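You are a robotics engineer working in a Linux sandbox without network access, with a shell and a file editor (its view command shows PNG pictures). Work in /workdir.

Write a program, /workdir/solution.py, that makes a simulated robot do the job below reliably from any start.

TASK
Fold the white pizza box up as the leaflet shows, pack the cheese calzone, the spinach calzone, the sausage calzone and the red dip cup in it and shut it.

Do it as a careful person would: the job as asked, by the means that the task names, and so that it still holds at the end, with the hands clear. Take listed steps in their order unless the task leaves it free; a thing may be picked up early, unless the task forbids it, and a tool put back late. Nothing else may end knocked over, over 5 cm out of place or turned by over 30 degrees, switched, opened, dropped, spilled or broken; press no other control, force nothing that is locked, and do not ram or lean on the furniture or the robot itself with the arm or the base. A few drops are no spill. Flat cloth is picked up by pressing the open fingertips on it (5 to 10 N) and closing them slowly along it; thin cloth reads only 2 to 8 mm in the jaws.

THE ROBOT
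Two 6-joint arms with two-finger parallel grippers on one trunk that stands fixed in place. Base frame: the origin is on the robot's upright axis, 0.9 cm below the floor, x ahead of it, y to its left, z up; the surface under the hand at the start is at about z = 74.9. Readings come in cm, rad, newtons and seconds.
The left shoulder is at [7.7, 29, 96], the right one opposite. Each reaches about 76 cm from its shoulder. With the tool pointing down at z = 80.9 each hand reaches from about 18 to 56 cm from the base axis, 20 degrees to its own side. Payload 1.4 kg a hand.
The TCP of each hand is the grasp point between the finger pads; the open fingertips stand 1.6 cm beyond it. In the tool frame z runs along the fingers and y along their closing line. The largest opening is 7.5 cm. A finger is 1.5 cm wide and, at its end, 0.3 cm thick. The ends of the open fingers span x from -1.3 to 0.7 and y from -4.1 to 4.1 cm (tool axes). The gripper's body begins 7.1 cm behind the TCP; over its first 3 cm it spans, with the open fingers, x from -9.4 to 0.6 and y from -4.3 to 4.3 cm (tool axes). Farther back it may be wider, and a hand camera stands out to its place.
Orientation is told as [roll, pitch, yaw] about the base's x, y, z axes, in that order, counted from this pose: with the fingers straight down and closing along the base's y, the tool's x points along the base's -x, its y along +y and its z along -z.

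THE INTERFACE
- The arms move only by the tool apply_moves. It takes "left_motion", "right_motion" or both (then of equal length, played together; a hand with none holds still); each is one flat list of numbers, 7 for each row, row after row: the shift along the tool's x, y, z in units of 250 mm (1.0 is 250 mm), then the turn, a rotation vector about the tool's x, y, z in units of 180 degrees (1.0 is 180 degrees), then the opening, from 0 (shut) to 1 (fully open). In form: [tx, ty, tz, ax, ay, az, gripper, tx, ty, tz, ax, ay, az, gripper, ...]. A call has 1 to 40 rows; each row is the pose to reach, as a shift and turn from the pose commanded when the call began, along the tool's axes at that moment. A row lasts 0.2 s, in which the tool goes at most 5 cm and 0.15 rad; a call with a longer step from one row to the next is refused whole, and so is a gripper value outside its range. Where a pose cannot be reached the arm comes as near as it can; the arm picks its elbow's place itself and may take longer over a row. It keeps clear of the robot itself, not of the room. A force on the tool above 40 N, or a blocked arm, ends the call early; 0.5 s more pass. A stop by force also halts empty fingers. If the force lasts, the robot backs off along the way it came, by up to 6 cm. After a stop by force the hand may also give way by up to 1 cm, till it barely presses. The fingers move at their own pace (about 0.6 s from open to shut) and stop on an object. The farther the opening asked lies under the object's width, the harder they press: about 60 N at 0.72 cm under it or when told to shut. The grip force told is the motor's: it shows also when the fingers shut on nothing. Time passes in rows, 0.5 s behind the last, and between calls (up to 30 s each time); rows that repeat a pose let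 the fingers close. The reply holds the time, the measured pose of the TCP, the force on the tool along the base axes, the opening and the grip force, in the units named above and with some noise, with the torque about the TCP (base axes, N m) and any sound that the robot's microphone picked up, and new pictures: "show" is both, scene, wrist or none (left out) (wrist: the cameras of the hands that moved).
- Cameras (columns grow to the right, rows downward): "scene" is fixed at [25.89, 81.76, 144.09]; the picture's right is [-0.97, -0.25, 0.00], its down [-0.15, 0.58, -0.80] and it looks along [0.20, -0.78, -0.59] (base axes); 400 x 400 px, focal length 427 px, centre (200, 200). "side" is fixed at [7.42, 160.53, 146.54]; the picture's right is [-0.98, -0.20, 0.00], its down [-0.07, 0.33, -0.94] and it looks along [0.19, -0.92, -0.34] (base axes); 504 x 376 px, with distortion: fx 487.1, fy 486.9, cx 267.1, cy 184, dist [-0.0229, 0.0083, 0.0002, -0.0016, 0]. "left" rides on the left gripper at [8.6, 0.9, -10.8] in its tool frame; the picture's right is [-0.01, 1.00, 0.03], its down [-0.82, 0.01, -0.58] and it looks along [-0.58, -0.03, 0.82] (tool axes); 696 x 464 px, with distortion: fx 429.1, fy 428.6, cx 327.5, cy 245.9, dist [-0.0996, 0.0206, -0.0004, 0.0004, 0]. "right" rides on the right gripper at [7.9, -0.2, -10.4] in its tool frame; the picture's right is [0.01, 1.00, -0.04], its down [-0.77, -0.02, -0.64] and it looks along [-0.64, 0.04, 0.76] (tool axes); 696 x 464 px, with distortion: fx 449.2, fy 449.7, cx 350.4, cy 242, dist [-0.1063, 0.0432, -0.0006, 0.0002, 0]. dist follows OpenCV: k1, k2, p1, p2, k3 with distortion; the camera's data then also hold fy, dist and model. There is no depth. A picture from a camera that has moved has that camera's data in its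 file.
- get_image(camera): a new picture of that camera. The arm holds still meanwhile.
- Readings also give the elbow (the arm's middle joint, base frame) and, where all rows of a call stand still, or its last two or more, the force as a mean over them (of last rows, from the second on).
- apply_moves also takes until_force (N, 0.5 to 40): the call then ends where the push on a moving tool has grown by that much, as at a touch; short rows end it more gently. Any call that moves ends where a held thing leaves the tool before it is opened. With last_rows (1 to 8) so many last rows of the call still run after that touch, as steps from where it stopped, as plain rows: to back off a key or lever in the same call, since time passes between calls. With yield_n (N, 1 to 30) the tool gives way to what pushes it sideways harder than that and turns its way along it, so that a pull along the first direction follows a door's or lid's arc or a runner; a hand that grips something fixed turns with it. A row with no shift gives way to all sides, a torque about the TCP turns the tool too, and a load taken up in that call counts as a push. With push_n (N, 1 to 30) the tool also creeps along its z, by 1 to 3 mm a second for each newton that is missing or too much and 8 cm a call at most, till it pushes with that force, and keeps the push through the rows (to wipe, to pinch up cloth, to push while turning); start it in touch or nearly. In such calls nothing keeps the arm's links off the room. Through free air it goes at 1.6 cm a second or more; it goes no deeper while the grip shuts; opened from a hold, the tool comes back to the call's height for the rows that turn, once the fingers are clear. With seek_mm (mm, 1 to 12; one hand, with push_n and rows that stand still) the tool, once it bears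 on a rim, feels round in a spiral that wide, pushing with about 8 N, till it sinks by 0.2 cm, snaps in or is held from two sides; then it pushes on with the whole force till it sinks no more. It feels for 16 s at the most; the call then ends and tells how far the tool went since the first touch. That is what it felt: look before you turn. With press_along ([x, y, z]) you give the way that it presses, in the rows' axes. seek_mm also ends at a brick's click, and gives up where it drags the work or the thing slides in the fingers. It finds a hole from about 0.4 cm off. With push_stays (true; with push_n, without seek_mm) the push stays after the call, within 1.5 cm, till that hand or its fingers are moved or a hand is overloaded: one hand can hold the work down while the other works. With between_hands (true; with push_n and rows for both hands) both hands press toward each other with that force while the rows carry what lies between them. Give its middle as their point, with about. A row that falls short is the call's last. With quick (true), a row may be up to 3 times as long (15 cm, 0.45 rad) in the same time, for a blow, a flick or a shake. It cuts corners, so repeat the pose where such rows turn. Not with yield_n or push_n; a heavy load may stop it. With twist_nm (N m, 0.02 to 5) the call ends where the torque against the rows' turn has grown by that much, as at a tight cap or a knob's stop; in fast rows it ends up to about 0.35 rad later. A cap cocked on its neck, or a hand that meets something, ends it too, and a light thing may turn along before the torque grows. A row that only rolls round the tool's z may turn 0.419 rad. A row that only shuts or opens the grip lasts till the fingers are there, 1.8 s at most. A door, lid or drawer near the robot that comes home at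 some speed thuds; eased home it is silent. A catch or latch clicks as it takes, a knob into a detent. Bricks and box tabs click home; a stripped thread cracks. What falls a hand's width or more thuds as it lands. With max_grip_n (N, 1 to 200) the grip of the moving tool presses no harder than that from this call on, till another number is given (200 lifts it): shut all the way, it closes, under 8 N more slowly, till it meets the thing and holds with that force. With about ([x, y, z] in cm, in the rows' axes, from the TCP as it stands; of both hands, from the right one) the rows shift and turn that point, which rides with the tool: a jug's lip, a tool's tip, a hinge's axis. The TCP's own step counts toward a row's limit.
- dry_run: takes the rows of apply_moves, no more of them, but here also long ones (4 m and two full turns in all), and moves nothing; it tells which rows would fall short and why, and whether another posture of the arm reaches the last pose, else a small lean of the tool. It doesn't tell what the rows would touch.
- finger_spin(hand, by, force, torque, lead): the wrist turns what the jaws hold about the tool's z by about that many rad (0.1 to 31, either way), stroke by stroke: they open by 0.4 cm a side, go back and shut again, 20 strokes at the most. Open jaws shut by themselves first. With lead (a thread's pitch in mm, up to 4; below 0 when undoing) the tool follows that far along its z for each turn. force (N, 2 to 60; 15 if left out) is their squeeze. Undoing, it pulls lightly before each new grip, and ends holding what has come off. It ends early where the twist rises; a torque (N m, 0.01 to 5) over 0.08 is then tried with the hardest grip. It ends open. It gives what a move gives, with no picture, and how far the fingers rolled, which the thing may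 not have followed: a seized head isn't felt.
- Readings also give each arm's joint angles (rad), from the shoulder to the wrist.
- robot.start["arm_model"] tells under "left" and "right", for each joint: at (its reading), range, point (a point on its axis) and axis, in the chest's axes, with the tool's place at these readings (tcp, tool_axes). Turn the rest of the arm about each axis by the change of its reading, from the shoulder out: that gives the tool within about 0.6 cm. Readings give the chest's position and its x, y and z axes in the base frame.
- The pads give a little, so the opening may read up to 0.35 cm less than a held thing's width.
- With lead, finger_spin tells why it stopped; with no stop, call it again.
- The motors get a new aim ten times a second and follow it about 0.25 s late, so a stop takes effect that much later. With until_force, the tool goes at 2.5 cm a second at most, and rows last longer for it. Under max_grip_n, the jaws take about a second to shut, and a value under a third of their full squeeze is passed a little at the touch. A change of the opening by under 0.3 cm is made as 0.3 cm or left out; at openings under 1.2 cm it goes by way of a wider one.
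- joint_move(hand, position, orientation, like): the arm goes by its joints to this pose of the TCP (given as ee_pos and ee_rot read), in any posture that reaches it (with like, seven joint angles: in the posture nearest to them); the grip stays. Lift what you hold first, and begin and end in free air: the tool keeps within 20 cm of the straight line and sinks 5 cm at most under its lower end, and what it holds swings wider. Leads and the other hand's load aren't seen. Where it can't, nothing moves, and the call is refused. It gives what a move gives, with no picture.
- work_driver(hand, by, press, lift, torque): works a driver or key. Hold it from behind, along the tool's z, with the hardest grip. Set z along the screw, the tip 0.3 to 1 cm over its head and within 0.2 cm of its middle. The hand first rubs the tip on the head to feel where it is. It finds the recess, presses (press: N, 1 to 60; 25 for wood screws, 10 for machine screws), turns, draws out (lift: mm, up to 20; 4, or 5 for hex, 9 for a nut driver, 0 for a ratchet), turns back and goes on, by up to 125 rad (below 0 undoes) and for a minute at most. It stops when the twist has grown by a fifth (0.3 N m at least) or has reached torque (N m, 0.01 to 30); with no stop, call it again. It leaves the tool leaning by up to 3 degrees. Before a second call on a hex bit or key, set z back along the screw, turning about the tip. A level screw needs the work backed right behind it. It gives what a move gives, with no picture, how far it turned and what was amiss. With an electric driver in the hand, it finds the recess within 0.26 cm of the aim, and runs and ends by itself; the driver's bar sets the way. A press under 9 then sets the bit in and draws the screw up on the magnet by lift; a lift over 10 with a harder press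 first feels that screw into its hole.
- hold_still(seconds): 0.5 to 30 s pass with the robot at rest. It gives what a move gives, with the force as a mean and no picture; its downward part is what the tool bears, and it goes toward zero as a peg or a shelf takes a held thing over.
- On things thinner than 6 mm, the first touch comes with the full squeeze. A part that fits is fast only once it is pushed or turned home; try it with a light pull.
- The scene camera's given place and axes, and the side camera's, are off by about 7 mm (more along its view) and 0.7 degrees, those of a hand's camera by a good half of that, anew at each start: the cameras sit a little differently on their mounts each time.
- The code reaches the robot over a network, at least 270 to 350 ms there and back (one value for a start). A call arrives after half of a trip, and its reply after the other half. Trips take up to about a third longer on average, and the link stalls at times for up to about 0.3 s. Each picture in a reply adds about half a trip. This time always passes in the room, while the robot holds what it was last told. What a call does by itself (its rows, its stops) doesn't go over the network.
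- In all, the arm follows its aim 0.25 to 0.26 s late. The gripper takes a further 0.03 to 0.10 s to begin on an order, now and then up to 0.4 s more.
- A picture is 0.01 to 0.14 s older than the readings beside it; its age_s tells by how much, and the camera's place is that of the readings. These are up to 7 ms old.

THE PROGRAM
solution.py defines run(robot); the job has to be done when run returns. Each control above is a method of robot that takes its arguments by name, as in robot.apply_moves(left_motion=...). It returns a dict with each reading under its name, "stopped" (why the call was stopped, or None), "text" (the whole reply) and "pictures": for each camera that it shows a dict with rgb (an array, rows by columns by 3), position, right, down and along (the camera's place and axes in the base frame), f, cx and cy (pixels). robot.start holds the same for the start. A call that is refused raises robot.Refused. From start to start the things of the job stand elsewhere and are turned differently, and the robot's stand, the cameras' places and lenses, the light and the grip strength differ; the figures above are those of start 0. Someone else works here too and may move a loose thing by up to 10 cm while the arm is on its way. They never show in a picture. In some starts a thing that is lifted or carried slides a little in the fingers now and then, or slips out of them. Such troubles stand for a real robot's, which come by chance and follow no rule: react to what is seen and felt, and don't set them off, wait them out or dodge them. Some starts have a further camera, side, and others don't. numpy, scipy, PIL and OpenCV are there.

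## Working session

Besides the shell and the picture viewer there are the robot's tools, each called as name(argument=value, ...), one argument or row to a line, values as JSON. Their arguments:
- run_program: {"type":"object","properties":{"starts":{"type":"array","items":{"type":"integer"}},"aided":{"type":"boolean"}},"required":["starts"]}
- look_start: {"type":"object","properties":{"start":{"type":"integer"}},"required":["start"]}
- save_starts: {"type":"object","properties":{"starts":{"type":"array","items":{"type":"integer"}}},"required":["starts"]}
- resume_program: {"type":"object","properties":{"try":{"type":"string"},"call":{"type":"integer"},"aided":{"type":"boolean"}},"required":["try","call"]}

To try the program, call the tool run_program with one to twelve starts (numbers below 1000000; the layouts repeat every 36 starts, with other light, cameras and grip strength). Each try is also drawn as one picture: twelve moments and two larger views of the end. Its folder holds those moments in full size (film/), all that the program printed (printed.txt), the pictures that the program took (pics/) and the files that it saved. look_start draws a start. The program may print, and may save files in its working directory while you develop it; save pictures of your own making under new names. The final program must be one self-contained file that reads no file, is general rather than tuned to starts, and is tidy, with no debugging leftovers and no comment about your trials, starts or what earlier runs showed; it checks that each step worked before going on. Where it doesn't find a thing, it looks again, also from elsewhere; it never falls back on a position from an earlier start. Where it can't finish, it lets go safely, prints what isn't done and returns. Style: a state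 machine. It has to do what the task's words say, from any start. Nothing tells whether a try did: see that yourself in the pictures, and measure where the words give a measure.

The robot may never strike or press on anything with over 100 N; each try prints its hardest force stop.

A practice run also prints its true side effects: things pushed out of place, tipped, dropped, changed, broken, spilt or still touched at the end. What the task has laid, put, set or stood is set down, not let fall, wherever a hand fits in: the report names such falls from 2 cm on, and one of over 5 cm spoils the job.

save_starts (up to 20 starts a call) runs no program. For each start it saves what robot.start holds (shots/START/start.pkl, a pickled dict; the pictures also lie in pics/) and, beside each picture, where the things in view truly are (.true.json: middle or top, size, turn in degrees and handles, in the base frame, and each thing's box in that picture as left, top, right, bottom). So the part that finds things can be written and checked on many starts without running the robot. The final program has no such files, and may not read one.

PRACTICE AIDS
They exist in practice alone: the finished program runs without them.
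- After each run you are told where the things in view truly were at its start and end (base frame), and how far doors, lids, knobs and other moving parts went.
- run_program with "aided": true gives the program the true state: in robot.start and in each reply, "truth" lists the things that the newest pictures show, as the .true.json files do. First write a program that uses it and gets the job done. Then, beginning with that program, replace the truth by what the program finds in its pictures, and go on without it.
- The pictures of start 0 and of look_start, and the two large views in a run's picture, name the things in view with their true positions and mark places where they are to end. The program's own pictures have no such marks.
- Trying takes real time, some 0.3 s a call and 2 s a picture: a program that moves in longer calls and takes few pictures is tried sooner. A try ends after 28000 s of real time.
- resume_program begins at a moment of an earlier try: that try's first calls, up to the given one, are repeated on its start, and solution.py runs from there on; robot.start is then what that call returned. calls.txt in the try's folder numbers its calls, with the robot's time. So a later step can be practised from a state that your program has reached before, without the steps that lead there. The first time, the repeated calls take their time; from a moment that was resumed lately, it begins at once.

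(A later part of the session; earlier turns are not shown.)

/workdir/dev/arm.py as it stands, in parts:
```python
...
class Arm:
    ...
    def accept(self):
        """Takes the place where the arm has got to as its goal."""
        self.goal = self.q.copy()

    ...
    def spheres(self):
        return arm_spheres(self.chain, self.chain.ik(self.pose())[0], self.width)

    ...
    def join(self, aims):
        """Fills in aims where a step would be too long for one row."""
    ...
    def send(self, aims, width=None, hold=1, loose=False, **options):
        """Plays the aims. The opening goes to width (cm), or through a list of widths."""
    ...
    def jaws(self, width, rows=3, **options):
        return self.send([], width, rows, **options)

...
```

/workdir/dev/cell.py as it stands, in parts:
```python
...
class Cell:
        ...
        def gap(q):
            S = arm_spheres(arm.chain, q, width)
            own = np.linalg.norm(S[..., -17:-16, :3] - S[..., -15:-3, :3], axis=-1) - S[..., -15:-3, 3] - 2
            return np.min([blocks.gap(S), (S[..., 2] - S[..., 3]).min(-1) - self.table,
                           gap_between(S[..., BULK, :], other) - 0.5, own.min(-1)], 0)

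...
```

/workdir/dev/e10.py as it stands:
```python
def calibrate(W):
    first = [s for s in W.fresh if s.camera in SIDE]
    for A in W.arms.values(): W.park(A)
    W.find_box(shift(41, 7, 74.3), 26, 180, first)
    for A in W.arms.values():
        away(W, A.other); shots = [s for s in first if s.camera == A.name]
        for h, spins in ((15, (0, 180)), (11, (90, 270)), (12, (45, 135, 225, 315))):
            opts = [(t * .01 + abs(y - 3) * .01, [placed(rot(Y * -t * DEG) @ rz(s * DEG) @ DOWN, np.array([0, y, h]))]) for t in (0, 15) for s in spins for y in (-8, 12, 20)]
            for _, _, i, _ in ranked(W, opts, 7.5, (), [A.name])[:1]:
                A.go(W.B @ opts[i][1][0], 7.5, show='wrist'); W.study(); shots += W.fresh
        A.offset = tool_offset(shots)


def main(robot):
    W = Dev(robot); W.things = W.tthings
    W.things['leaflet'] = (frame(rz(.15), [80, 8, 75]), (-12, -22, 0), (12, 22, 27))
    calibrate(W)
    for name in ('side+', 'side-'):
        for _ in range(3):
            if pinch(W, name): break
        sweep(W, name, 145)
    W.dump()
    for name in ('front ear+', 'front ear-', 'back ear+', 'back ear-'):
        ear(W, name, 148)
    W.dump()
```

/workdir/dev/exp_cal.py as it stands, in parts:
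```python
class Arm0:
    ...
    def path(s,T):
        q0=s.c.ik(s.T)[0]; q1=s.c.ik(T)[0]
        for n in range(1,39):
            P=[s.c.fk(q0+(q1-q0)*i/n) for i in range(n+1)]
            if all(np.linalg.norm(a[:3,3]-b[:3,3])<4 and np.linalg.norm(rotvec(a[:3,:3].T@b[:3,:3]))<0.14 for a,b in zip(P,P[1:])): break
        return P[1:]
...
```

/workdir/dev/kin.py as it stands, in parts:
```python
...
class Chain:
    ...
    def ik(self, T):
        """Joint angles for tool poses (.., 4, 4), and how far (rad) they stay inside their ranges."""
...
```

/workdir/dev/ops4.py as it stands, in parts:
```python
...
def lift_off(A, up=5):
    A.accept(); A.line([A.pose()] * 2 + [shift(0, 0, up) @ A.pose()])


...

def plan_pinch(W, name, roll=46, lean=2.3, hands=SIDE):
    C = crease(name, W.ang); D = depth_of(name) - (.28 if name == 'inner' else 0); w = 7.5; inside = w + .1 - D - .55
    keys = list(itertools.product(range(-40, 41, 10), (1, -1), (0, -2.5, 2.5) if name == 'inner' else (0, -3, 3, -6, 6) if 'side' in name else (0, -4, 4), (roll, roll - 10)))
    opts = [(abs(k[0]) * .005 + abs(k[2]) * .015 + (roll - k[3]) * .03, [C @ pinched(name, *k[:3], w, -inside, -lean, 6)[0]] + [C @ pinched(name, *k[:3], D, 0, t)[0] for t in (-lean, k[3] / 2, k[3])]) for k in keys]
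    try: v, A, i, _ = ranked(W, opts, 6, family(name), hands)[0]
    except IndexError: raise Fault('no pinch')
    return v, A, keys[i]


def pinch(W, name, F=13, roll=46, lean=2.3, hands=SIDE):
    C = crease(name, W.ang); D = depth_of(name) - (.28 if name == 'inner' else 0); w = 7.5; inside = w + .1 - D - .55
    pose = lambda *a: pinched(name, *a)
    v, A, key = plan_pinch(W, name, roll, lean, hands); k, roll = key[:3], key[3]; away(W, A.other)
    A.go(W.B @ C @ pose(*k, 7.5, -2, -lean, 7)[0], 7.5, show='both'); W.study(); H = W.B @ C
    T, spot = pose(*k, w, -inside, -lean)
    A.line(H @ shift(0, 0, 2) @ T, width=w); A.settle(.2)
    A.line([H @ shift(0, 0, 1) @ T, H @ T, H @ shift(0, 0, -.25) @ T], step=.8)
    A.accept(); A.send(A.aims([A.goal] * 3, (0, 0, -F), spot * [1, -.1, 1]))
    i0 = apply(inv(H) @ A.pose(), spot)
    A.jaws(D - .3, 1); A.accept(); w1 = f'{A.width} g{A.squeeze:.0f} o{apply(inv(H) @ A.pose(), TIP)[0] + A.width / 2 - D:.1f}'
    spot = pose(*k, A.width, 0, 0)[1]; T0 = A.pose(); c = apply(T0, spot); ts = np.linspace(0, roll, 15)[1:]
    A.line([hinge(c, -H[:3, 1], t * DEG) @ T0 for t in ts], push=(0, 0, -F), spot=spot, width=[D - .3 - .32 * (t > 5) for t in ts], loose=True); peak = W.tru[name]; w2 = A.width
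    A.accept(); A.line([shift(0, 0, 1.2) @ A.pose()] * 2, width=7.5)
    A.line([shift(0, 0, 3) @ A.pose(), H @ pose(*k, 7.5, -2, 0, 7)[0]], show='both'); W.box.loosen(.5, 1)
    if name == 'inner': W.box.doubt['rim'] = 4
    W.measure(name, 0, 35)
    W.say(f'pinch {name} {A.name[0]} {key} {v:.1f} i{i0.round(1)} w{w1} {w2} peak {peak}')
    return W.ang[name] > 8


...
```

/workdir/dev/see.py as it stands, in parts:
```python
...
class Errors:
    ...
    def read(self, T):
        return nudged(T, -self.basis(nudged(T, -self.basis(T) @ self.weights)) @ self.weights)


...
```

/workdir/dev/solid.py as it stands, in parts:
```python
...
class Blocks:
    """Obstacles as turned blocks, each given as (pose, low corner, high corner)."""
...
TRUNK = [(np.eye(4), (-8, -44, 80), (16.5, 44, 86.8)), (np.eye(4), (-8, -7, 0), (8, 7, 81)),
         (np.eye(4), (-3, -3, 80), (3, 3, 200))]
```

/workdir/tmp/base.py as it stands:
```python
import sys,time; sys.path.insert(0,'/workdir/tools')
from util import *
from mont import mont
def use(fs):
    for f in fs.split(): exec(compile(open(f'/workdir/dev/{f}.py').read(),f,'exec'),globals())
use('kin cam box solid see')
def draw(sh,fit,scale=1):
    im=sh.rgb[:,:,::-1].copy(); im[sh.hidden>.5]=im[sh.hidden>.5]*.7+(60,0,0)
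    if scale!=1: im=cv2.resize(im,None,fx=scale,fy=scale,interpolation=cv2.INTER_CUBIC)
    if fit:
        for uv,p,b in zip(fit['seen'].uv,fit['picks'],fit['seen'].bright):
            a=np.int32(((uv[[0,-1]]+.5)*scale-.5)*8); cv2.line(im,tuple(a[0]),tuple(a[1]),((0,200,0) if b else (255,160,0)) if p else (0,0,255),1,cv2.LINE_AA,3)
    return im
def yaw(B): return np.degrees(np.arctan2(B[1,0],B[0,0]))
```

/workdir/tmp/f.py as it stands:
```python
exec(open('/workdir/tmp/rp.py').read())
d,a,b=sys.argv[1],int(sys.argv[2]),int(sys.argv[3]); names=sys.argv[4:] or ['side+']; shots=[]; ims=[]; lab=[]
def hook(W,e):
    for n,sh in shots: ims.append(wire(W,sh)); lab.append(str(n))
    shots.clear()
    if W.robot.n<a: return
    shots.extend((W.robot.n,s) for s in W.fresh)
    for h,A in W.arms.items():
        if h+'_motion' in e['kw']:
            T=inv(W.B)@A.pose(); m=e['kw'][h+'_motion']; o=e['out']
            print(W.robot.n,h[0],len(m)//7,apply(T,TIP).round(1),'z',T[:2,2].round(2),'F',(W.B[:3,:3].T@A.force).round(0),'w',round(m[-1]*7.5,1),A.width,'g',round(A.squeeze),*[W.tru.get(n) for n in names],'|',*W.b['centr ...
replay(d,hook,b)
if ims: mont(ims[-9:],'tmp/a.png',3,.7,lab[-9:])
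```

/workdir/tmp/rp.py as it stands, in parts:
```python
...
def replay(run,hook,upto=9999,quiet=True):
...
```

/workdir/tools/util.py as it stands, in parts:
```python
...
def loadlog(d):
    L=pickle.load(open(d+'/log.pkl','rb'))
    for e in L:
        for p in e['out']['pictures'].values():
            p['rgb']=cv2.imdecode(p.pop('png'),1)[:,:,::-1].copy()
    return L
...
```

View /workdir/tmp/lay.png

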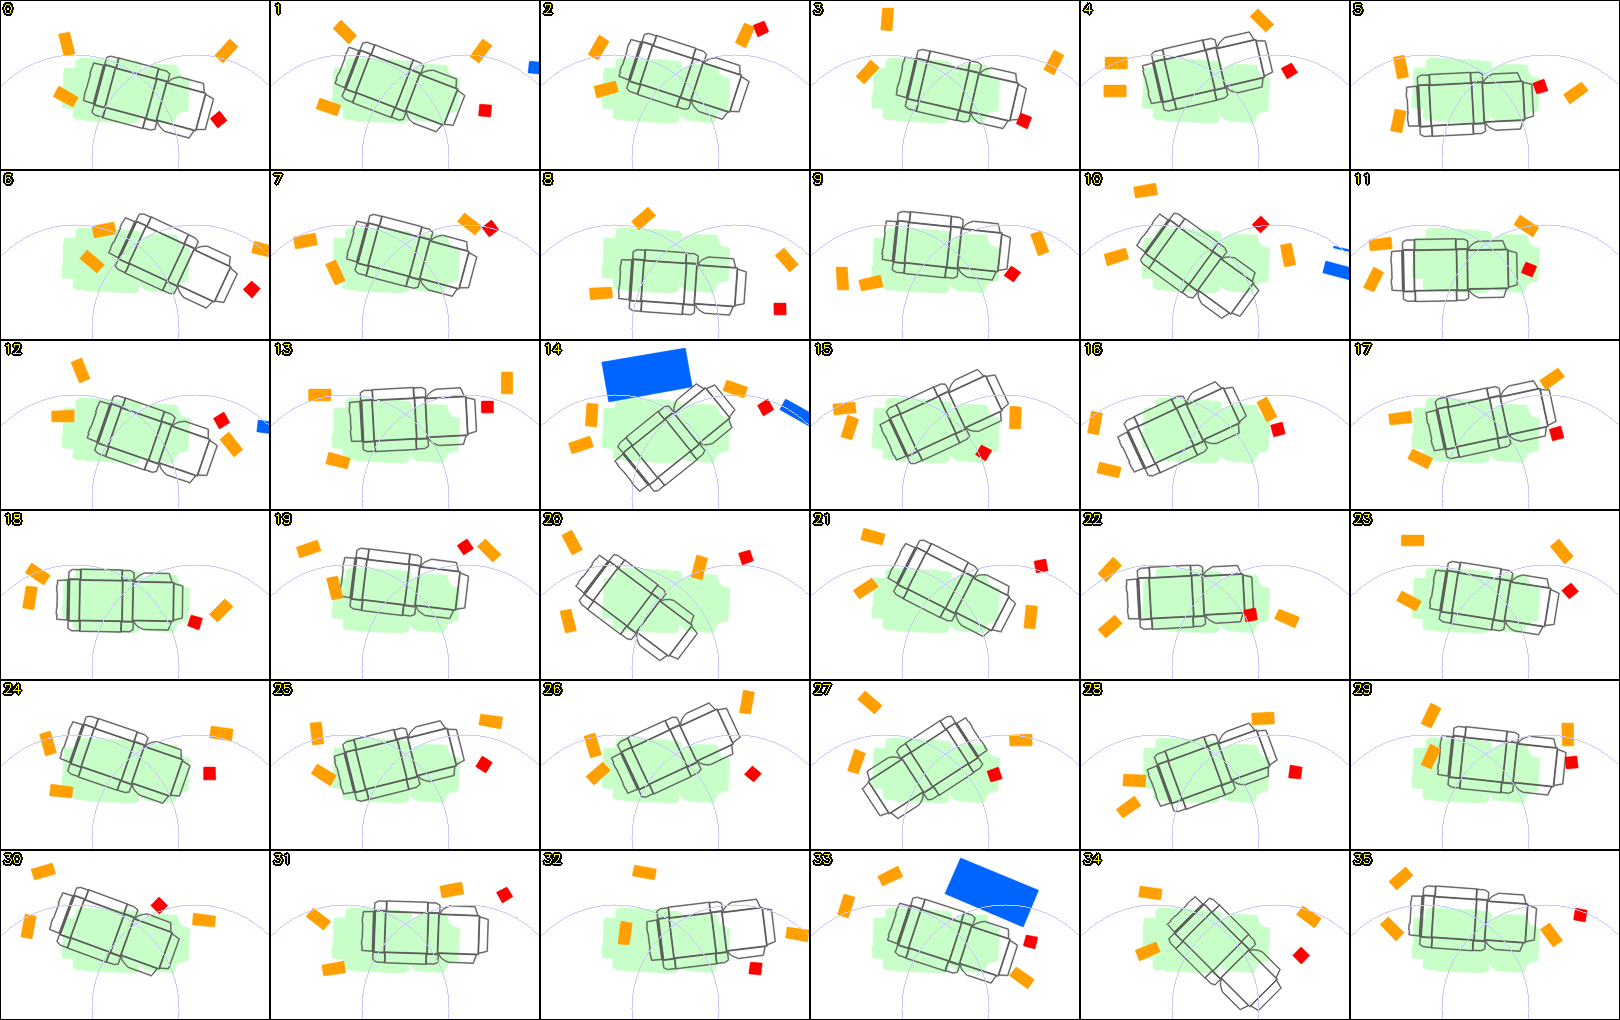

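View /workdir/runs/033_start18/film.png

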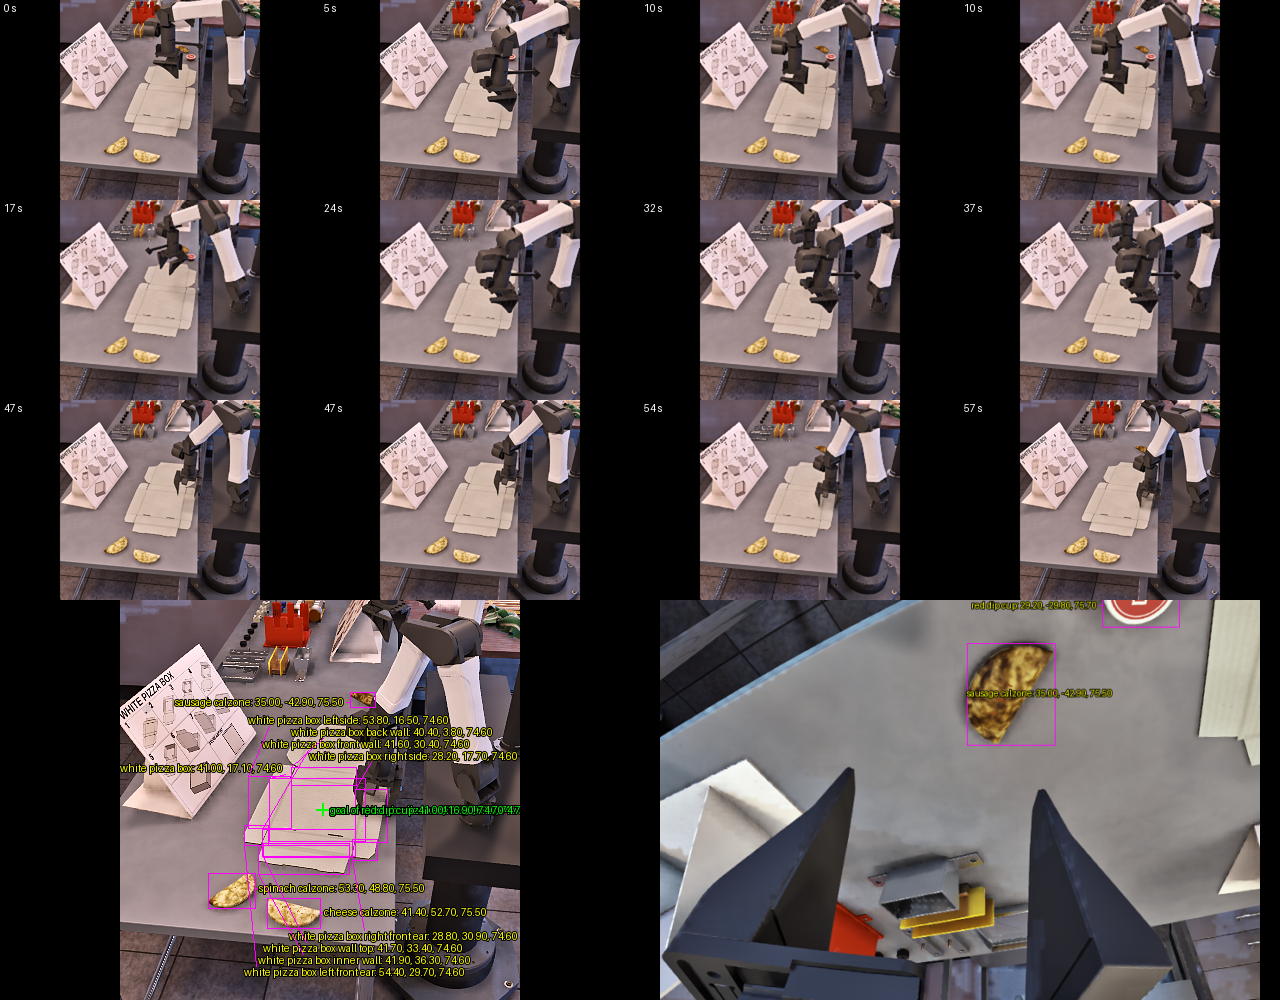

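```bash
cd /workdir && python3 tmp/f.py 033 12 18; python3 tmp/f.py 032 12 22; python3 tmp/f.py 031 12 22; cat runs/031*/printed.txt | cut -c1-200 | head -20
```

```text
12 l 21 [11.7 -0.7  7.1] z [-0.04  0.01] F [ 1. -1.  3.] w 7.5 7.5 g 0 0.0 | 39.9 17.2  
13 l 5 [12.1 -0.8  2.2] z [-0.04  0.  ] F [-1. -3.  2.] w 7.5 7.5 g 0 0.0 | 39.9 17.2  
14 l 2 [12.3 -0.5  2.1] z [-0.04  0.  ] F [-0. -1.  3.] w 7.5 7.5 g 0 0.0 | 39.9 17.2  
15 l 2 [12.3 -0.7  1.9] z [-0.04  0.  ] F [-1.  1.  2.] w 7.5 7.5 g 0 0.0 | 39.9 17.2  
16 l 6 [12.4 -0.8  0.2] z [-0.03 -0.  ] F [ 2.  1. 10.] w 7.5 7.47 g 0 0.0 | 39.9 17.2  
17 l 4 [12.5 -0.8  0.1] z [-0.03 -0.  ] F [ 2.  2. 16.] w 7.5 7.47 g 0 0.0 | 39.9 17.2  
18 l 1 [12.3 -0.9  0.3] z [-0.04 -0.01] F [ 0. -0.  0.] w 5.0 5.96 g 0 1.3 | 41.0 17.1  stopped in row 1 (left hand): the force on the tool passed i
12 l 21 [11.8 -0.6  6.8] z [-0.08  0.  ] F [-1. -1.  2.] w 7.5 7.5 g 0 0.0 | 39.9 17.2  
13 l 5 [12.5 -0.5  1.9] z [-0.08 -0.  ] F [-1. -1.  2.] w 7.4 7.5 g 0 0.0 | 39.9 17.2  
14 l 6 [12.7 -0.5  0.3] z [-0.08 -0.  ] F [-1.  0. 12.] w 7.4 7.5 g 0 0.0 | 39.9 17.2  
15 l 4 [12.8 -0.4  0.2] z [-0.07 -0.  ] F [-3.  0. 14.] w 7.4 7.47 g 0 0.0 | 39.9 17.2  
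16 l 3 [12.9 -0.4  0.2] z [-0.07  0.  ] F [-3.  1. 15.] w 7.4 7.47 g 0 0.0 | 39.9 17.2  
17 l 1 [13.5 -0.5  0.1] z [-0.05  0.  ] F [-0.  2. 17.] w 5.0 5.08 g 6 -0.0 | 39.7 17.2  
18 l 18 [12.8 -0.9  1.1] z [ 0.51 -0.03] F [-4.  2.  2.] w 4.7 4.55 g 0 5.2 | 39.7 17.2  stopped in row 17 (left hand): the held thing left the tool;
19 l 1 [12.9 -1.   1. ] z [ 0.52 -0.02] F [ 3. -1. 10.] w 4.7 4.53 g 0 5.2 | 39.7 17.2  
20 l 3 [13.4 -0.7  2.4] z [ 0.54 -0.01] F [-3.  2. -2.] w 7.5 7.5 g 0 5.4 | 39.7 17.2  
21 l 10 [12.1 -0.4  6.7] z [-0.01  0.  ] F [-3.  1. -1.] w 7.5 7.5 g 0 5.4 | 39.7 17.2  
22 l 2 [12.2 -0.5  6.4] z [-0.08 -0.  ] F [-3.  1. -2.] w 7.5 7.5 g 0 5.4 | 39.7 17.2  
look right 124 0.52 [-0.21 -0.74 -0.46] [-0.  -0.3 -0.1]
[21] pinch side+ l (0, -1, 0, 36) 0.5 [a0 w5.13 g3 f19 i1.0,0.2] [a34 w4.85 g7 f11 i0.9,-0.2] rest 10.6
look left 0 9 [0.25 1.41 0.44] [ 1.1 -6.1 -0.4]
[40] sweep side+ l (0, -1, -3, -10, -10) [-6.  9.] 0.9 50:26(1.3) 90:44(2.8) 145:27(4.7) peak 38.4 rest 41.9 moved [5.54 0.16]
  File "solution.py", line 979, in run
    main(r)
  File "solution.py", line 939, in main
    if pinch(W, name) or MOCK: break
  File "solution.py", line 838, in pinch
    v, A, key = plan_pinch(W, name, roll, lean, hands); k, roll = key[:3], key[3]; away(W, A.other)
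  File "solution.py", line 831, in plan_pinch
    except IndexError: raise Fault('no pinch')
<run_path>.Fault: no pinch
calls 40 cpu 1.9Traceback (most recent call last):
  File "/workdir/tmp/f.py", line 12, in <module>
    replay(d,hook,b)
    ~~~~~~^^^^^^^^^^
  File "<string>", line 21, in replay
NameError: name 'Dev' is not defined. Did you mean: 'DEG'?
```

```bash
cd /workdir && python3 - <<'E'
import re
s=open('dev/ops4.py').read()
s=s.replace("A.jaws(D - .3, 1); A.accept();","A.send([A.cmd] * 8, np.linspace(7.5, D - .3, 9)[1:], loose=True); A.accept();")
s=s.replace("roll=46, lean=2.3","roll=46, lean=3.0")
open('dev/ops4.py','w').write(s)
s=open('dev/e10.py').read()
s=s.replace("""            if pinch(W, name): break
""","""            try:
                if pinch(W, name): break
            except Fault as e:
                print(str(e)[:100])
                for A in W.arms.values(): lift_off(A)
""")
open('dev/e10.py','w').write(s)
E
./mk kin cam box solid see arm cell dev ops4 e10
```

```text
(no output)
```

run_program(
  starts=[18],
  aided=true,
)

```text
start 18: the program ran to its end; ended at 168 s after 64 calls; force stops 1, the hardest at 40 N; side effects: none; picture: runs/034_start18/film.png
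truly, at the start (base frame, cm): white pizza box middle [39.9, 17.2, 74.6], turned 179.0 degrees; cheese calzone middle [41.4, 52.7, 75.5], turned -9.0 degrees; white pizza box inside top [39.9, 17.0, 74.7], turned 179.0 degrees; spinach calzone middle [53.3, 48.8, 75.5], turned 56.0 degrees; sausage calzone middle [35.0, -42.9, 75.5], turned 136.0 degrees; red dip cup middle [29.2, -29.8, 75.7], turned 164.0 degrees; white pizza box right front ear middle [27.4, 30.8, 74.6], turned to -0.0 degrees (shut 90.0, open 0.0); white pizza box right side middle [27.1, 17.5, 74.6], turned to 0.0 degrees (shut 90.0, open 0.0); white pizza box front wall middle [40.2, 30.5, 74.6], turned to -0.0 degrees (shut 90.0, open 0.0); white pizza box wall top middle [40.3, 33.5, 74.6], turned to -0.0 degrees (shut 90.0, open 0.0); white pizza box inner wall middle [40.4, 36.4, 74.6], turned to 0.0 degrees (shut 90.0, open 0.0); white pizza box lid flap middle [39.0, -21.3, 74.6], turned to 0.0 degrees (shut 90.0, open 0.0); white pizza box right back ear middle [26.8, 4.3, 74.6], turned to 0.0 degrees (shut 90.0, open 0.0); white pizza box left front ear middle [53.0, 30.1, 74.6], turned to -0.0 degrees (shut 90.0, open 0.0); white pizza box back wall middle [39.6, 3.9, 74.6], turned to -0.0 degrees (shut 90.0, open 0.0); white pizza box left side middle [52.7, 16.9, 74.6], turned to 0.0 degrees (shut 90.0, open 0.0)
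truly, at the end (base frame, cm): white pizza box middle [41.2, 16.7, 74.6], turned -180.0 degrees; cheese calzone middle [41.4, 52.7, 75.5], turned -9.0 degrees; white pizza box inside top [41.2, 16.5, 74.7], turned -180.0 degrees; spinach calzone middle [53.3, 48.8, 75.5], turned 56.0 degrees; sausage calzone middle [35.0, -42.9, 75.5], turned 136.0 degrees; red dip cup middle [29.2, -29.8, 75.7], turned 164.0 degrees; white pizza box right side middle [28.7, 16.7, 75.8], turned to 27.2 degrees (shut 90.0, open 0.0); white pizza box left side middle [54.0, 16.8, 74.6], turned to 0.1 degrees (shut 90.0, open 0.0); white pizza box right back ear middle [28.8, 3.4, 75.8], turned to 0.0 degrees (shut 90.0, open 0.0); white pizza box back wall middle [41.3, 3.4, 74.6], turned to 0.0 degrees (shut 90.0, open 0.0); white pizza box right front ear middle [28.6, 29.9, 75.8], turned to 0.1 degrees (shut 90.0, open 0.0); white pizza box left back ear middle [54.1, 3.5, 74.6], turned to 0.1 degrees (shut 90.0, open 0.0); white pizza box front wall middle [41.1, 30.0, 74.6], turned to 0.0 degrees (shut 90.0, open 0.0); white pizza box left front ear middle [53.9, 30.0, 74.6], turned to 0.0 degrees (shut 90.0, open 0.0); white pizza box wall top middle [41.1, 33.0, 74.6], turned to -0.0 degrees (shut 90.0, open 0.0); white pizza box inner wall middle [41.1, 36.0, 74.6], turned to -0.0 degrees (shut 90.0, open 0.0)
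truly, parts that move: white pizza box right front ear turns from 90 (shut) to 0 (open) degrees: -0 at the start, -0 to 0.1 on the way, 0.1 at the end; white pizza box right side turns from 90 (shut) to 0 (open) degrees: 0 at the start, 0 to 74.2 on the way, 27.2 at the end; white pizza box front wall turns from 90 (shut) to 0 (open) degrees: -0 at the start, -0 to 0.1 on the way, 0 at the end; white pizza box wall top turns from 90 (shut) to 0 (open) degrees: -0 at the start, -0 to -0 on the way, -0 at the end; white pizza box inner wall turns from 90 (shut) to 0 (open) degrees: 0 at the start, 0 to 0 on the way, -0 at the end; white pizza box lid flap turns from 90 (shut) to 0 (open) degrees: 0 at the start, 0 to 0 on the way, 0 at the end; white pizza box right back ear turns from 90 (shut) to 0 (open) degrees: 0 at the start, 0 to 0 on the way, 0 at the end; white pizza box left front ear turns from 90 (shut) to 0 (open) degrees: -0 at the start, -0 to 0.1 on the way, 0 at the end
left arm: stopped in row 7 (left hand): the force on the tool passed its limit at 40 N (the readings
[28] pinch side+ l (0, -1, 0, 36) 0.5 i[-1.6  0.1  0.2] w5.2 g8 o-0.3 4.9 peak 35.1 side+=12 | 40.6 17.1 178.0 
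[64] sweep side+ r (-40, 1, 0, -3, -5) [-6.  0.] 0.7 in[-0.4 -1.1] 80:53[ 1.2 -1.3] rest 19; in[-0.4 -1.4] 80:74[ 0.1 -0.4] rest 34; in[-3.2 -1.6] 80:27[-3.   0.2] 145:27[-2.7 -1.2] peak 27.2 rest 24; side+=27(24) | 41.2 16.7 -180.0 
Traceback (most recent call last):
  File "solution.py", line 1278, in run
    main(r)
  File "solution.py", line 1243, in main
    sweep(W, name, 145)
  File "solution.py", line 1191, in sweep
    if W.ang[name] < top * .42: raise Fault('sweep')
<run_path>.Fault: sweep
calls 64 cpu 7.7
```

```bash
cd /workdir && python3 tmp/f.py 034 15 64; python3 - <<'E'
import sys; sys.path.insert(0,'/workdir/tools')
from util import *
L=loadlog('/workdir/runs/034_start18')
for e in L:
    if e['out'].get('stopped') and 'force' in e['out']['stopped']: print(e['out']['text'][:900])
E
```

```text
15 l 6 [12.5 -0.7  0.2] z [-0.05 -0.  ] F [-0. -0.  9.] w 7.5 7.5 g 0 0.0 | 39.9 17.2  
16 l 4 [12.7 -0.6  0.1] z [-0.05 -0.  ] F [-2.  0. 16.] w 7.5 7.47 g 0 0.0 | 39.9 17.2  
17 l 9 [12.8 -0.7  0.3] z [-0.05 -0.01] F [1. 1. 8.] w 5.0 5.75 g 8 0.4 | 39.9 17.2  stopped in row 7 (left hand): the force on the tool passed i
left arm: stopped in row 7 (left hand): the force on the tool passed its limit at 40 N (the readings
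18 l 7 [12.7 -0.7  5. ] z [-0.05 -0.01] F [-1.  0. -3.] w 5.0 5.06 g 0 0.8 | 40.2 17.2  
19 r 7 [ 9.5 61.7 26.1] z [-0.15  0.08] F [ 4. -1. -4.] w 7.5 7.5 g 0 0.8 | 40.2 17.2  
20 l 2 [11.9 -0.4  6.7] z [-0.06  0.01] F [ 1.  2. -2.] w 7.5 7.45 g 0 0.8 | 40.2 17.2  
21 l 5 [12.5 -0.6  1.8] z [-0.05 -0.  ] F [0. 1. 2.] w 7.5 7.45 g 0 0.8 | 40.2 17.2  
22 l 2 [12.3 -0.7  1.9] z [-0.05  0.  ] F [ 1.  0. -3.] w 7.5 7.45 g 0 0.8 | 40.2 17.2  
23 l 6 [12.2 -0.7  0.1] z [-0.05 -0.  ] F [0. 1. 8.] w 7.5 7.45 g 0 0.8 | 40.2 17.2  
24 l 4 [12.4 -0.7  0.1] z [-0.04  0.  ] F [-0.  1. 14.] w 7.5 7.43 g 0 0.8 | 40.2 17.2  
25 l 9 [12.6 -0.7  0. ] z [-0.04 -0.  ] F [ 2.  2. 20.] w 5.0 5.2 g 8 1.1 | 40.5 17.1  
26 l 18 [11.8 -1.2  1.1] z [ 0.54 -0.02] F [ 4. -1.  9.] w 4.7 4.9 g 12 35.1 | 40.5 17.1  
27 l 3 [12.4 -1.1  2.4] z [ 0.57 -0.02] F [-1.  2. -2.] w 7.5 7.5 g 0 11.5 | 40.6 17.1  
28 l 10 [12.1 -0.6  7. ] z [0.02 0.  ] F [-4.  1. -1.] w 7.5 7.5 g 0 11.5 | 40.6 17.1  
29 l 29 [-5.9  0.8  3.1] z [0.18 0.18] F [5. 0. 0.] w 0.0 0.0 g 37 11.5 | 40.6 17.1  
30 l 7 [-6.   0.9  0.6] z [0.19 0.19] F [-0. -0.  4.] w 0.0 0.0 g 36 11.5 | 40.6 17.1  
31 l 4 [-5.9  0.8  0.2] z [0.19 0.19] F [-0. -0. 16.] w 0.0 0.0 g 37 11.5 | 40.6 17.1  
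32 r 28 [11.2 -1.1  6.9] z [-0.06 -0.65] F [-0.  0.  3.] w 7.5 7.5 g 0 11.5 | 40.6 17.1  
33 r 5 [11.7  0.7  0.4] z [-0.04 -0.62] F [0. 0. 4.] w 7.5 7.5 g 0 11.4 | 40.6 17.1  
34 r 2 [11.6  0.7  0.6] z [-0.04 -0.62] F [-2. -4.  0.] w 7.5 7.5 g 0 11.4 | 40.6 17.1  
35 r 2 [11.8 -0.2  1.1] z [-0.05 -0.64] F [-3. -5. -2.] w 7.5 7.5 g 0 11.4 | 40.6 17.1  
36 r 2 [12.6 -0.1  1.4] z [-0.04 -0.64] F [-1. -4. -3.] w 7.5 7.5 g 0 11.4 | 40.6 17.1  
37 r 2 [12.6 -0.1  0.4] z [-0.04 -0.64] F [ 0.  4. 10.] w 7.5 7.5 g 0 11.4 | 40.6 17.1  
38 r 4 [11.2  0.1  0.4] z [-0.02 -0.64] F [8. 4. 2.] w 7.5 7.5 g 0 13.1 | 40.6 17.1  
39 r 12 [8.7 1.  3.7] z [ 0.01 -0.61] F [9. 5. 0.] w 7.5 7.5 g 0 53.0 | 41.1 16.8  
40 r 10 [10.6  0.3  1.7] z [-0.04 -0.63] F [-2.  0.  3.] w 7.5 7.5 g 0 12.6 | 41.1 16.8  
41 r 5 [8.5 0.2 6.6] z [-0.08 -0.65] F [ 0. -0. -2.] w 7.5 7.5 g 0 18.1 | 41.1 16.8  
42 r 7 [12.5  0.2  0.8] z [-0.04 -0.63] F [-0.  0.  2.] w 7.5 7.5 g 0 18.1 | 41.1 16.8  
43 r 3 [12.  -1.   2.5] z [-0.05 -0.66] F [-1. -0. -2.] w 7.5 7.5 g 0 18.1 | 41.1 16.8  
44 r 3 [12.6 -0.3  1.7] z [-0.03 -0.64] F [-1. -0.  2.] w 7.5 7.5 g 0 18.1 | 41.1 16.8  
45 r 2 [12.7  0.1  0.6] z [-0.03 -0.63] F [-1.  1.  6.] w 7.5 7.5 g 0 18.1 | 41.1 16.8  
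46 r 4 [11.   0.5  0.8] z [-0.02 -0.64] F [8. 5. 2.] w 7.5 7.5 g 0 21.8 | 41.1 16.8  
47 r 11 [7.5 0.6 4. ] z [-0.03 -0.63] F [ 9.  5. -1.] w 7.5 7.5 g 0 74.2 | 41.2 16.7  
48 r 10 [10.9 -0.1  1.2] z [-0.04 -0.64] F [-1.  0.  3.] w 7.5 7.5 g 0 35.8 | 41.2 16.7  
49 r 5 [9.1 0.5 5.4] z [-0.06 -0.64] F [ 1.  0. -3.] w 7.5 7.5 g 0 36.3 | 41.2 16.7  
50 r 5 [10.1  0.5  2.3] z [-0.06 -0.64] F [ 0. -0.  2.] w 7.5 7.5 g 0 25.6 | 41.2 16.7  
51 r 2 [11.  -0.4  2.3] z [-0.06 -0.65] F [-2. -1.  2.] w 7.5 7.5 g 0 21.0 | 41.2 16.7  
52 r 2 [11.6 -0.9  2.5] z [-0.05 -0.66] F [1. 5. 1.] w 7.5 7.5 g 0 21.0 | 41.2 16.7  
53 r 2 [11.8 -0.7  2.4] z [-0.04 -0.65] F [-1. -1.  2.] w 7.5 7.5 g 0 20.7 | 41.2 16.7  
54 r 2 [12.  -0.7  1.9] z [-0.04 -0.65] F [-0.  1.  3.] w 7.5 7.5 g 0 15.8 | 41.2 16.7  
55 r 4 [7.7 0.6 2. ] z [-0.1  -0.64] F [4. 4. 1.] w 7.5 7.5 g 0 27.2 | 41.2 16.7  
56 r 9 [4.4 1.  4.5] z [-0.12 -0.63] F [4. 5. 1.] w 7.5 7.5 g 0 27.2 | 41.2 16.7  
57 r 12 [0.9 2.2 1.9] z [-0.12 -0.59] F [5. 5. 1.] w 7.5 7.5 g 0 27.2 | 41.2 16.7  
58 r 3 [ 4.3 -0.3  2.2] z [-0.09 -0.59] F [-0.  1. -3.] w 7.5 7.5 g 0 27.2 | 41.2 16.7  
59 r 2 [1.  1.2 3.4] z [-0.12 -0.59] F [ 2.  1. -2.] w 7.5 7.5 g 0 27.2 | 41.2 16.7  
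60 r 2 [ 4.3 -1.7  3.3] z [-0.1 -0.6] F [3. 4. 1.] w 7.5 7.5 g 0 27.2 | 41.2 16.7  
62 r 14 [ 9.2 -0.2  3.2] z [-0.04 -0.63] F [-5. -5. -3.] w 7.5 7.5 g 0 27.2 | 41.2 16.7  
63 r 4 [ 9.5 -0.   6.9] z [-0.03 -0.61] F [-1. -0. -3.] w 7.5 7.5 g 0 27.2 | 41.2 16.7  
64 l 9 [-5.5  0.9  6.9] z [0.19 0.21] F [ 0. -0. -3.] w 0.0 0.0 g 38 27.2 | 41.2 16.7  
clock: 56.2
left_ee_pos: [26.22, 17.05, 76.38]
left_ee_rot: [0.067, -0.088, -1.522]
left_contact_force: [-1.3, -0.6, 7.5]
left_mean force: [0.13, -1.32, 17.75]
left_ft_torque: [0.0, -0.3, -0.07]
left_grip_width: 5.75
left_gripper_force: 8.2
left_joint angles: [0.691, 0.295, 0.0, 2.473, 0.265, 1.552, -0.827]
left_elbow: [13.41, 23.81, 121.29]
right_ee_pos: [27.42, -44.59, 97.62]
right_ee_rot: [-0.023, -0.222, -0.513]
right_contact_force: [0.1, 0.4, 0.1]
right_mean force: [3.45, -1.52, 1.17]
right_ft_torque: [-0.01, 0.04, 0.0]
right_grip_width: 7.5
right_gripper_force: 0.1
right_joint angles: [-0.581, -0.089, 0.0, 1.909, 1.098, 1.58, -0.066]
right_elbow: [5.68, -29.8, 122.31]
left joints allow a turn about the tool's z of: [0.524, -3.142]
chest position: [-0.02, -0.02, 96.0]
chest axes: [[1.0, 0.0, 0.0001], [0.0, 1.0, 0.0001], [-0.0001, -0.0001, 1.0]]
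stops so far: 1, the hardest at 40 N
s
```

View /workdir/tmp/a.png

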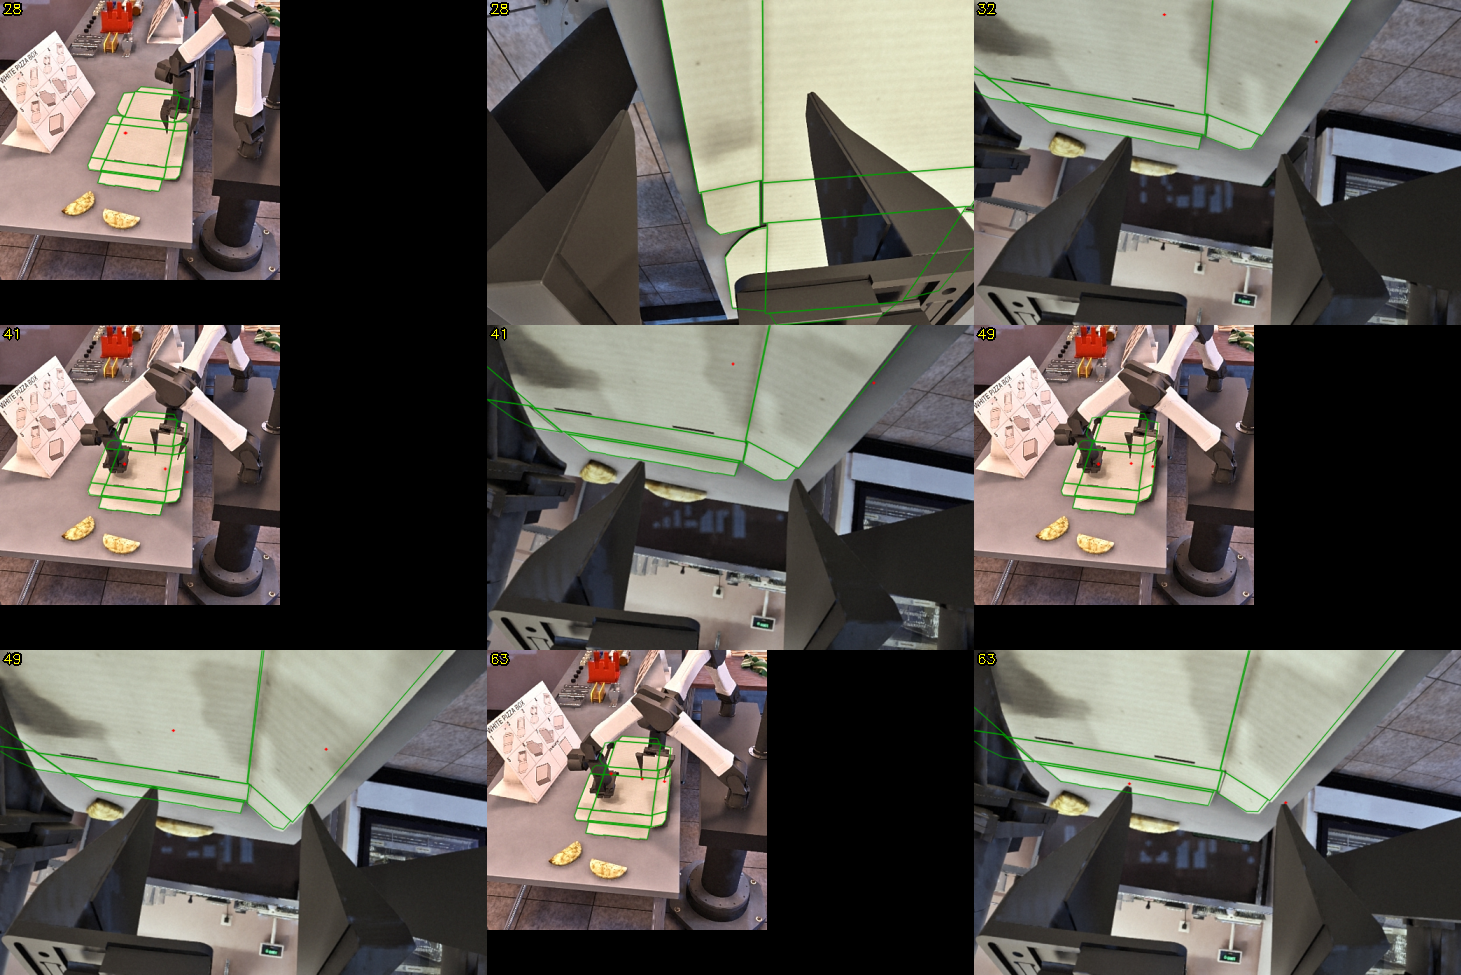

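```bash
cd /workdir && cat > tmp/j.py <<'E'
exec(open('/workdir/tmp/rp.py').read())
d,a,b=sys.argv[1],int(sys.argv[2]),int(sys.argv[3]); last={}
f=lambda v:' '.join(f'{x*1000:5.0f}' for x in v)
def hook(W,e):
    for h,A in W.arms.items():
        if h+'_motion' in e['kw'] and W.robot.n>=a:
            print(W.robot.n,h[0],'way',''.join('+' if w>.9 else '-' if w<-.9 else '0' for w in A.way),'short',f(A.goal-A.q),'| defl',f(A.chain.ik(A.cmd)[0]-A.q),'| moved',f((A.q-last.get(h,A.q)).clip(-.999,.999)))
        last[h]=A.q.copy()
replay(d,hook,b)
E
python3 tmp/j.py 034 1 54 | grep -v "^1[5-7]\|^2[3-7]\|^3[01]"
```

```text
1 l way +-+-++ short     5     0     4    -6     5     1 | defl  -783   172  -226   188   -17  -280 | moved     0     0     0     0     0     0
2 r way --+--+ short    -5     4    -3    -2    -2     3 | defl   237   184   -90    92    10  -239 | moved  -237  -185    92   -94   -11   239
4 l way -+--+- short     8     3   -13     5     4     5 | defl   708  -377   169   119   -11   261 | moved  -698   356  -151  -142    31  -250
5 l way -+-+++ short    -0    -1     1     3    -4    -2 | defl   585  -303   319   -49    12  -992 | moved  -583   325  -350    34    10   984
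6 l way --+-++ short    -4    -0    -8     3     3     6 | defl     5   143  -172    36     7  -755 | moved   -11  -120   154   -16     7   767
7 l way +-+++- short     6    -1    -3     0     0    -3 | defl -1341   576  -393   -61    15  1549 | moved   999  -608   401    44     6  -999
8 r way ++-+++ short    -8    -2     1     4    -0     4 | defl -1221  -742   722   -89   -53  -726 | moved   999   723  -711    68    35   737
9 r way +++-0- short     1    -2     5   -10    -2    -8 | defl  -124     4  -151   170    21  1450 | moved   121    18   133  -148    -4  -999
10 r way --+--+ short    -1    -3    -3    -1    -0    10 | defl   150   127  -127     7    -1 -2214 | moved  -144  -106   146   -37   -12   999
11 r way --++-- short    -1     4     2    -4    -1   -10 | defl  1187   639  -431   -93   -17  1504 | moved  -999  -674   443    73    -2  -999
12 l way -++--+ short    -9    -5    14   -13    -3    -4 | defl  1284  -218  -386   501    54  -824 | moved  -999   194   399  -483   -35   811
13 l way -++--- short    -5     2     7   -10    -1     0 | defl     2  -120   -73   200   -20    24 | moved   -16   129   100  -232    -1   -14
14 l way -++--- short    -1     2    -2     5     0     2 | defl    -6    16     8   -14   -18   -11 | moved    -4     0     9   -15    -1    -2
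left arm: stopped in row 7 (left hand): the force on the tool passed its limit at 40 N (the readings
18 l way 0--+00 short    -3    -8    -2    11    -1    -3 | defl    -3   169    63  -230    -0    -3 | moved     3  -169   -63   230     0     3
19 r way -+-+-- short    -1    -8     6    24     2    -2 | defl   -10   -38   230  -157   -20   -24 | moved     1    19  -215   174    -2     2
20 l way +--+++ short     4    -5    -1    14    -3    -1 | defl   -20     8    26   -35   -10   -28 | moved    15   -37   -44    60     7    25
21 l way 0++-+0 short     6    -5    -5     8    -1     1 | defl    12  -173  -105   254    15    15 | moved    -3   147    87  -222     0    -3
22 l way +--++0 short    -3    -2    -1     3    -3    -4 | defl    -1    13    12   -20    16     6 | moved     8    -3    -4     5     1     5
28 l way --+--- short    -4    -9     9   -11   -13    -2 | defl   168   547  -464   427   232   252 | moved  -164  -577   456  -426  -236  -254
29 l way ++-++- short     4     0   -11    14     0    -3 | defl  -524  -728   816  -285  -220  2578 | moved   513   696  -797   257   188  -999
32 r way ++---- short    22   -34    50     0    -1    11 | defl -1690  -746    39  1250   207   272 | moved   999   752   -52  -999  -223  -286
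33 r way 0++--0 short    27   -30    14   -26    10    13 | defl    35  -112   -34    88    -1    -5 | moved    -8   107    60  -114   -17     3
34 r way +-+-++ short    26   -21    -1    -5     6    15 | defl    28     9    18   -31   -12    21 | moved     1    -9    15   -20     4    -2
35 r way +-+-++ short    15   -16     2    17     0     5 | defl    21   -54    34   -27    18    18 | moved    11    -5    -3   -22     5    10
36 r way +-++++ short     1    -3    -1    -4    -7     3 | defl    24   -58    30   -53    17    29 | moved    14   -14     3    21     7     2
37 r way +++-++ short     2    -8    -3     4    -4    -1 | defl    39   -98    28    51    19    30 | moved    -1    26     4   -31    -2     4
38 r way -+-+-- short    21   -14    12   -18    33     7 | defl    79   -14    70   -68    69    54 | moved   -40    18   -40    39   -50   -24
39 r way -+-+-- short     9   -20    -7   -49    51     1 | defl    58    35    96  -228   121    46 | moved   -61   -40  -114   216   -45   -67
40 r way +++-++ short    15    -6    -4    -4     0    13 | defl   -67   -15  -152   146    -2   -76 | moved    60     5   115  -186    73    56
41 r way ---++- short    35     1    24     2     1    19 | defl    87    96    82  -154    25    62 | moved   -35   -90   -53   116    -1   -19
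42 r way +++--- short     0   -13    -9     2    -3    25 | defl   -25  -158  -116   201    29    14 | moved    54    89   115  -175    -5    -8
43 r way +----+ short     1     7    10    10    -0     4 | defl    38    19    43   -23    -9    -9 | moved    -1   -20   -19    -9    -3    20
44 r way ++++-+ short    -1     3    -5    -1     5     0 | defl    36   -67   -29   -33    -7    31 | moved     2     4    15    11    -5     4
45 r way +++--+ short     0     2    -7   -10     5     1 | defl    38   -19    15    36    -8    35 | moved    -1    22     5   -13     0    -1
46 r way -+-+-- short    25     3     1   -28    32    -0 | defl    83   -10    53   -69    32    50 | moved   -45    12   -36    36   -39   -15
47 r way -+-+-- short    18    -6    -1   -30    30    -7 | defl    63    22   106  -191    93    52 | moved   -61   -22  -127   167   -22   -63
48 r way +++-++ short     8    -6     8   -14     3     9 | defl   -73   -27  -134   138    -2   -61 | moved    75    18   112  -160    48    51
49 r way ---+0- short    36    -3     6     4     5     6 | defl    83    84    63  -149    32    49 | moved   -37   -90   -30   113    -5    -5
50 r way 0++--- short    38    -0     7   -11     5     9 | defl    32  -116   -52   107    25    33 | moved    -1    50    42   -79   -16   -22
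51 r way +++-++ short    11    -3    -4    27    -4     6 | defl    10    -3    21     5   -16    12 | moved    27     2    11   -38     8     3
52 r way ++-+-+ short    -2    -2     8    15    -0     1 | defl    36    -2    39   -17    24    36 | moved    13    -1   -11    12    -3     5
53 r way ++++-+ short    -3    -2    15   -10    -0    -2 | defl    44    -5     0    14    -8    38 | moved     2     0    -8    25     0     3
54 r way +++--+ short    -3     6    15   -17     5    -2 | defl    43   -18    39    43    -3    39 | moved     0    11     4   -15    -5     0
```

```bash
cd /workdir && cat > tmp/j2.py <<'E'
exec(open('/workdir/tmp/rp.py').read())
def hook(W,e):
    if W.robot.n in (32,33,36,41,47,49,50,56,63):
        a,b=W.arms['left'].spheres(),W.arms['right'].spheres(); D=cdist(a[:,:3],b[:,:3])-a[:,3:]-b[:,3]; i,j=np.unravel_index(D.argmin(),D.shape)
        print(W.robot.n,D.min().round(1),i-len(a),j-len(b),a[i].round(),W.arms['right'].q.round(2),W.arms['right'].goal.round(2),Blocks(TRUNK).gap(b).round(1))
        if W.robot.n in (32,49): print(e['out']['text'].split('stops so far')[1][:700])
replay('034',hook,70)
print(W.arms['right'].chain.low,W.arms['right'].chain.high)
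E
python3 tmp/j2.py; ls runs/034_start18/film
```

```text
left arm: stopped in row 7 (left hand): the force on the tool passed its limit at 40 N (the readings
32 7.3 -11 -2 [ 25.  27. 109.   4.] [ 1.1   0.68  1.64  0.06 -0.21 -0.35] [ 1.13  0.65  1.69  0.06 -0.22 -0.34] 5.4
: 1, the hardest at 40 N
33 9.6 -22 -42 [44. 18. 85.  1.] [ 1.1   0.79  1.7  -0.05 -0.23 -0.35] [ 1.12  0.76  1.72 -0.08 -0.22 -0.33] 5.0
36 10.1 -12 -2 [ 22.  28. 107.   4.] [ 1.12  0.76  1.72 -0.07 -0.22 -0.34] [ 1.12  0.76  1.72 -0.08 -0.22 -0.33] 4.0
41 8.1 -22 -57 [44. 18. 85.  1.] [ 1.05  0.68  1.63  0.08 -0.24 -0.39] [ 1.08  0.68  1.65  0.08 -0.24 -0.37] 7.9
47 6.3 -22 -48 [44. 18. 85.  1.] [ 0.99  0.77  1.58  0.1  -0.31 -0.45] [ 1.01  0.76  1.58  0.07 -0.28 -0.46] 8.3
49 8.2 -22 -52 [44. 18. 85.  1.] [ 1.03  0.69  1.67  0.05 -0.27 -0.41] [ 1.07  0.69  1.67  0.05 -0.27 -0.4 ] 7.7
: 1, the hardest at 40 N
50 8.1 -22 -43 [44. 18. 85.  1.] [ 1.03  0.74  1.71 -0.03 -0.29 -0.43] [ 1.07  0.74  1.71 -0.04 -0.28 -0.42] 7.3
56 3.7 -22 -52 [44. 18. 85.  1.] [ 0.94  0.77  1.55  0.1  -0.28 -0.5 ] [ 0.99  0.77  1.57  0.09 -0.31 -0.49] 8.3
63 8.1 -22 -57 [44. 18. 85.  1.] [ 1.02  0.69  1.56  0.22 -0.3  -0.47] [ 1.02  0.69  1.57  0.2  -0.3  -0.47] 8.3
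[-2.583 -1.536  0.035 -1.536 -1.536 -2.059] [3.019 2.059 3.054 1.536 1.536 2.059]
00_0s.png
01_10s.png
02_32s.png
03_47s.png
04_58s.png
05_77s.png
06_91s.png
07_113s.png
08_125s.png
09_134s.png
10_159s.png
11_168s.png
```

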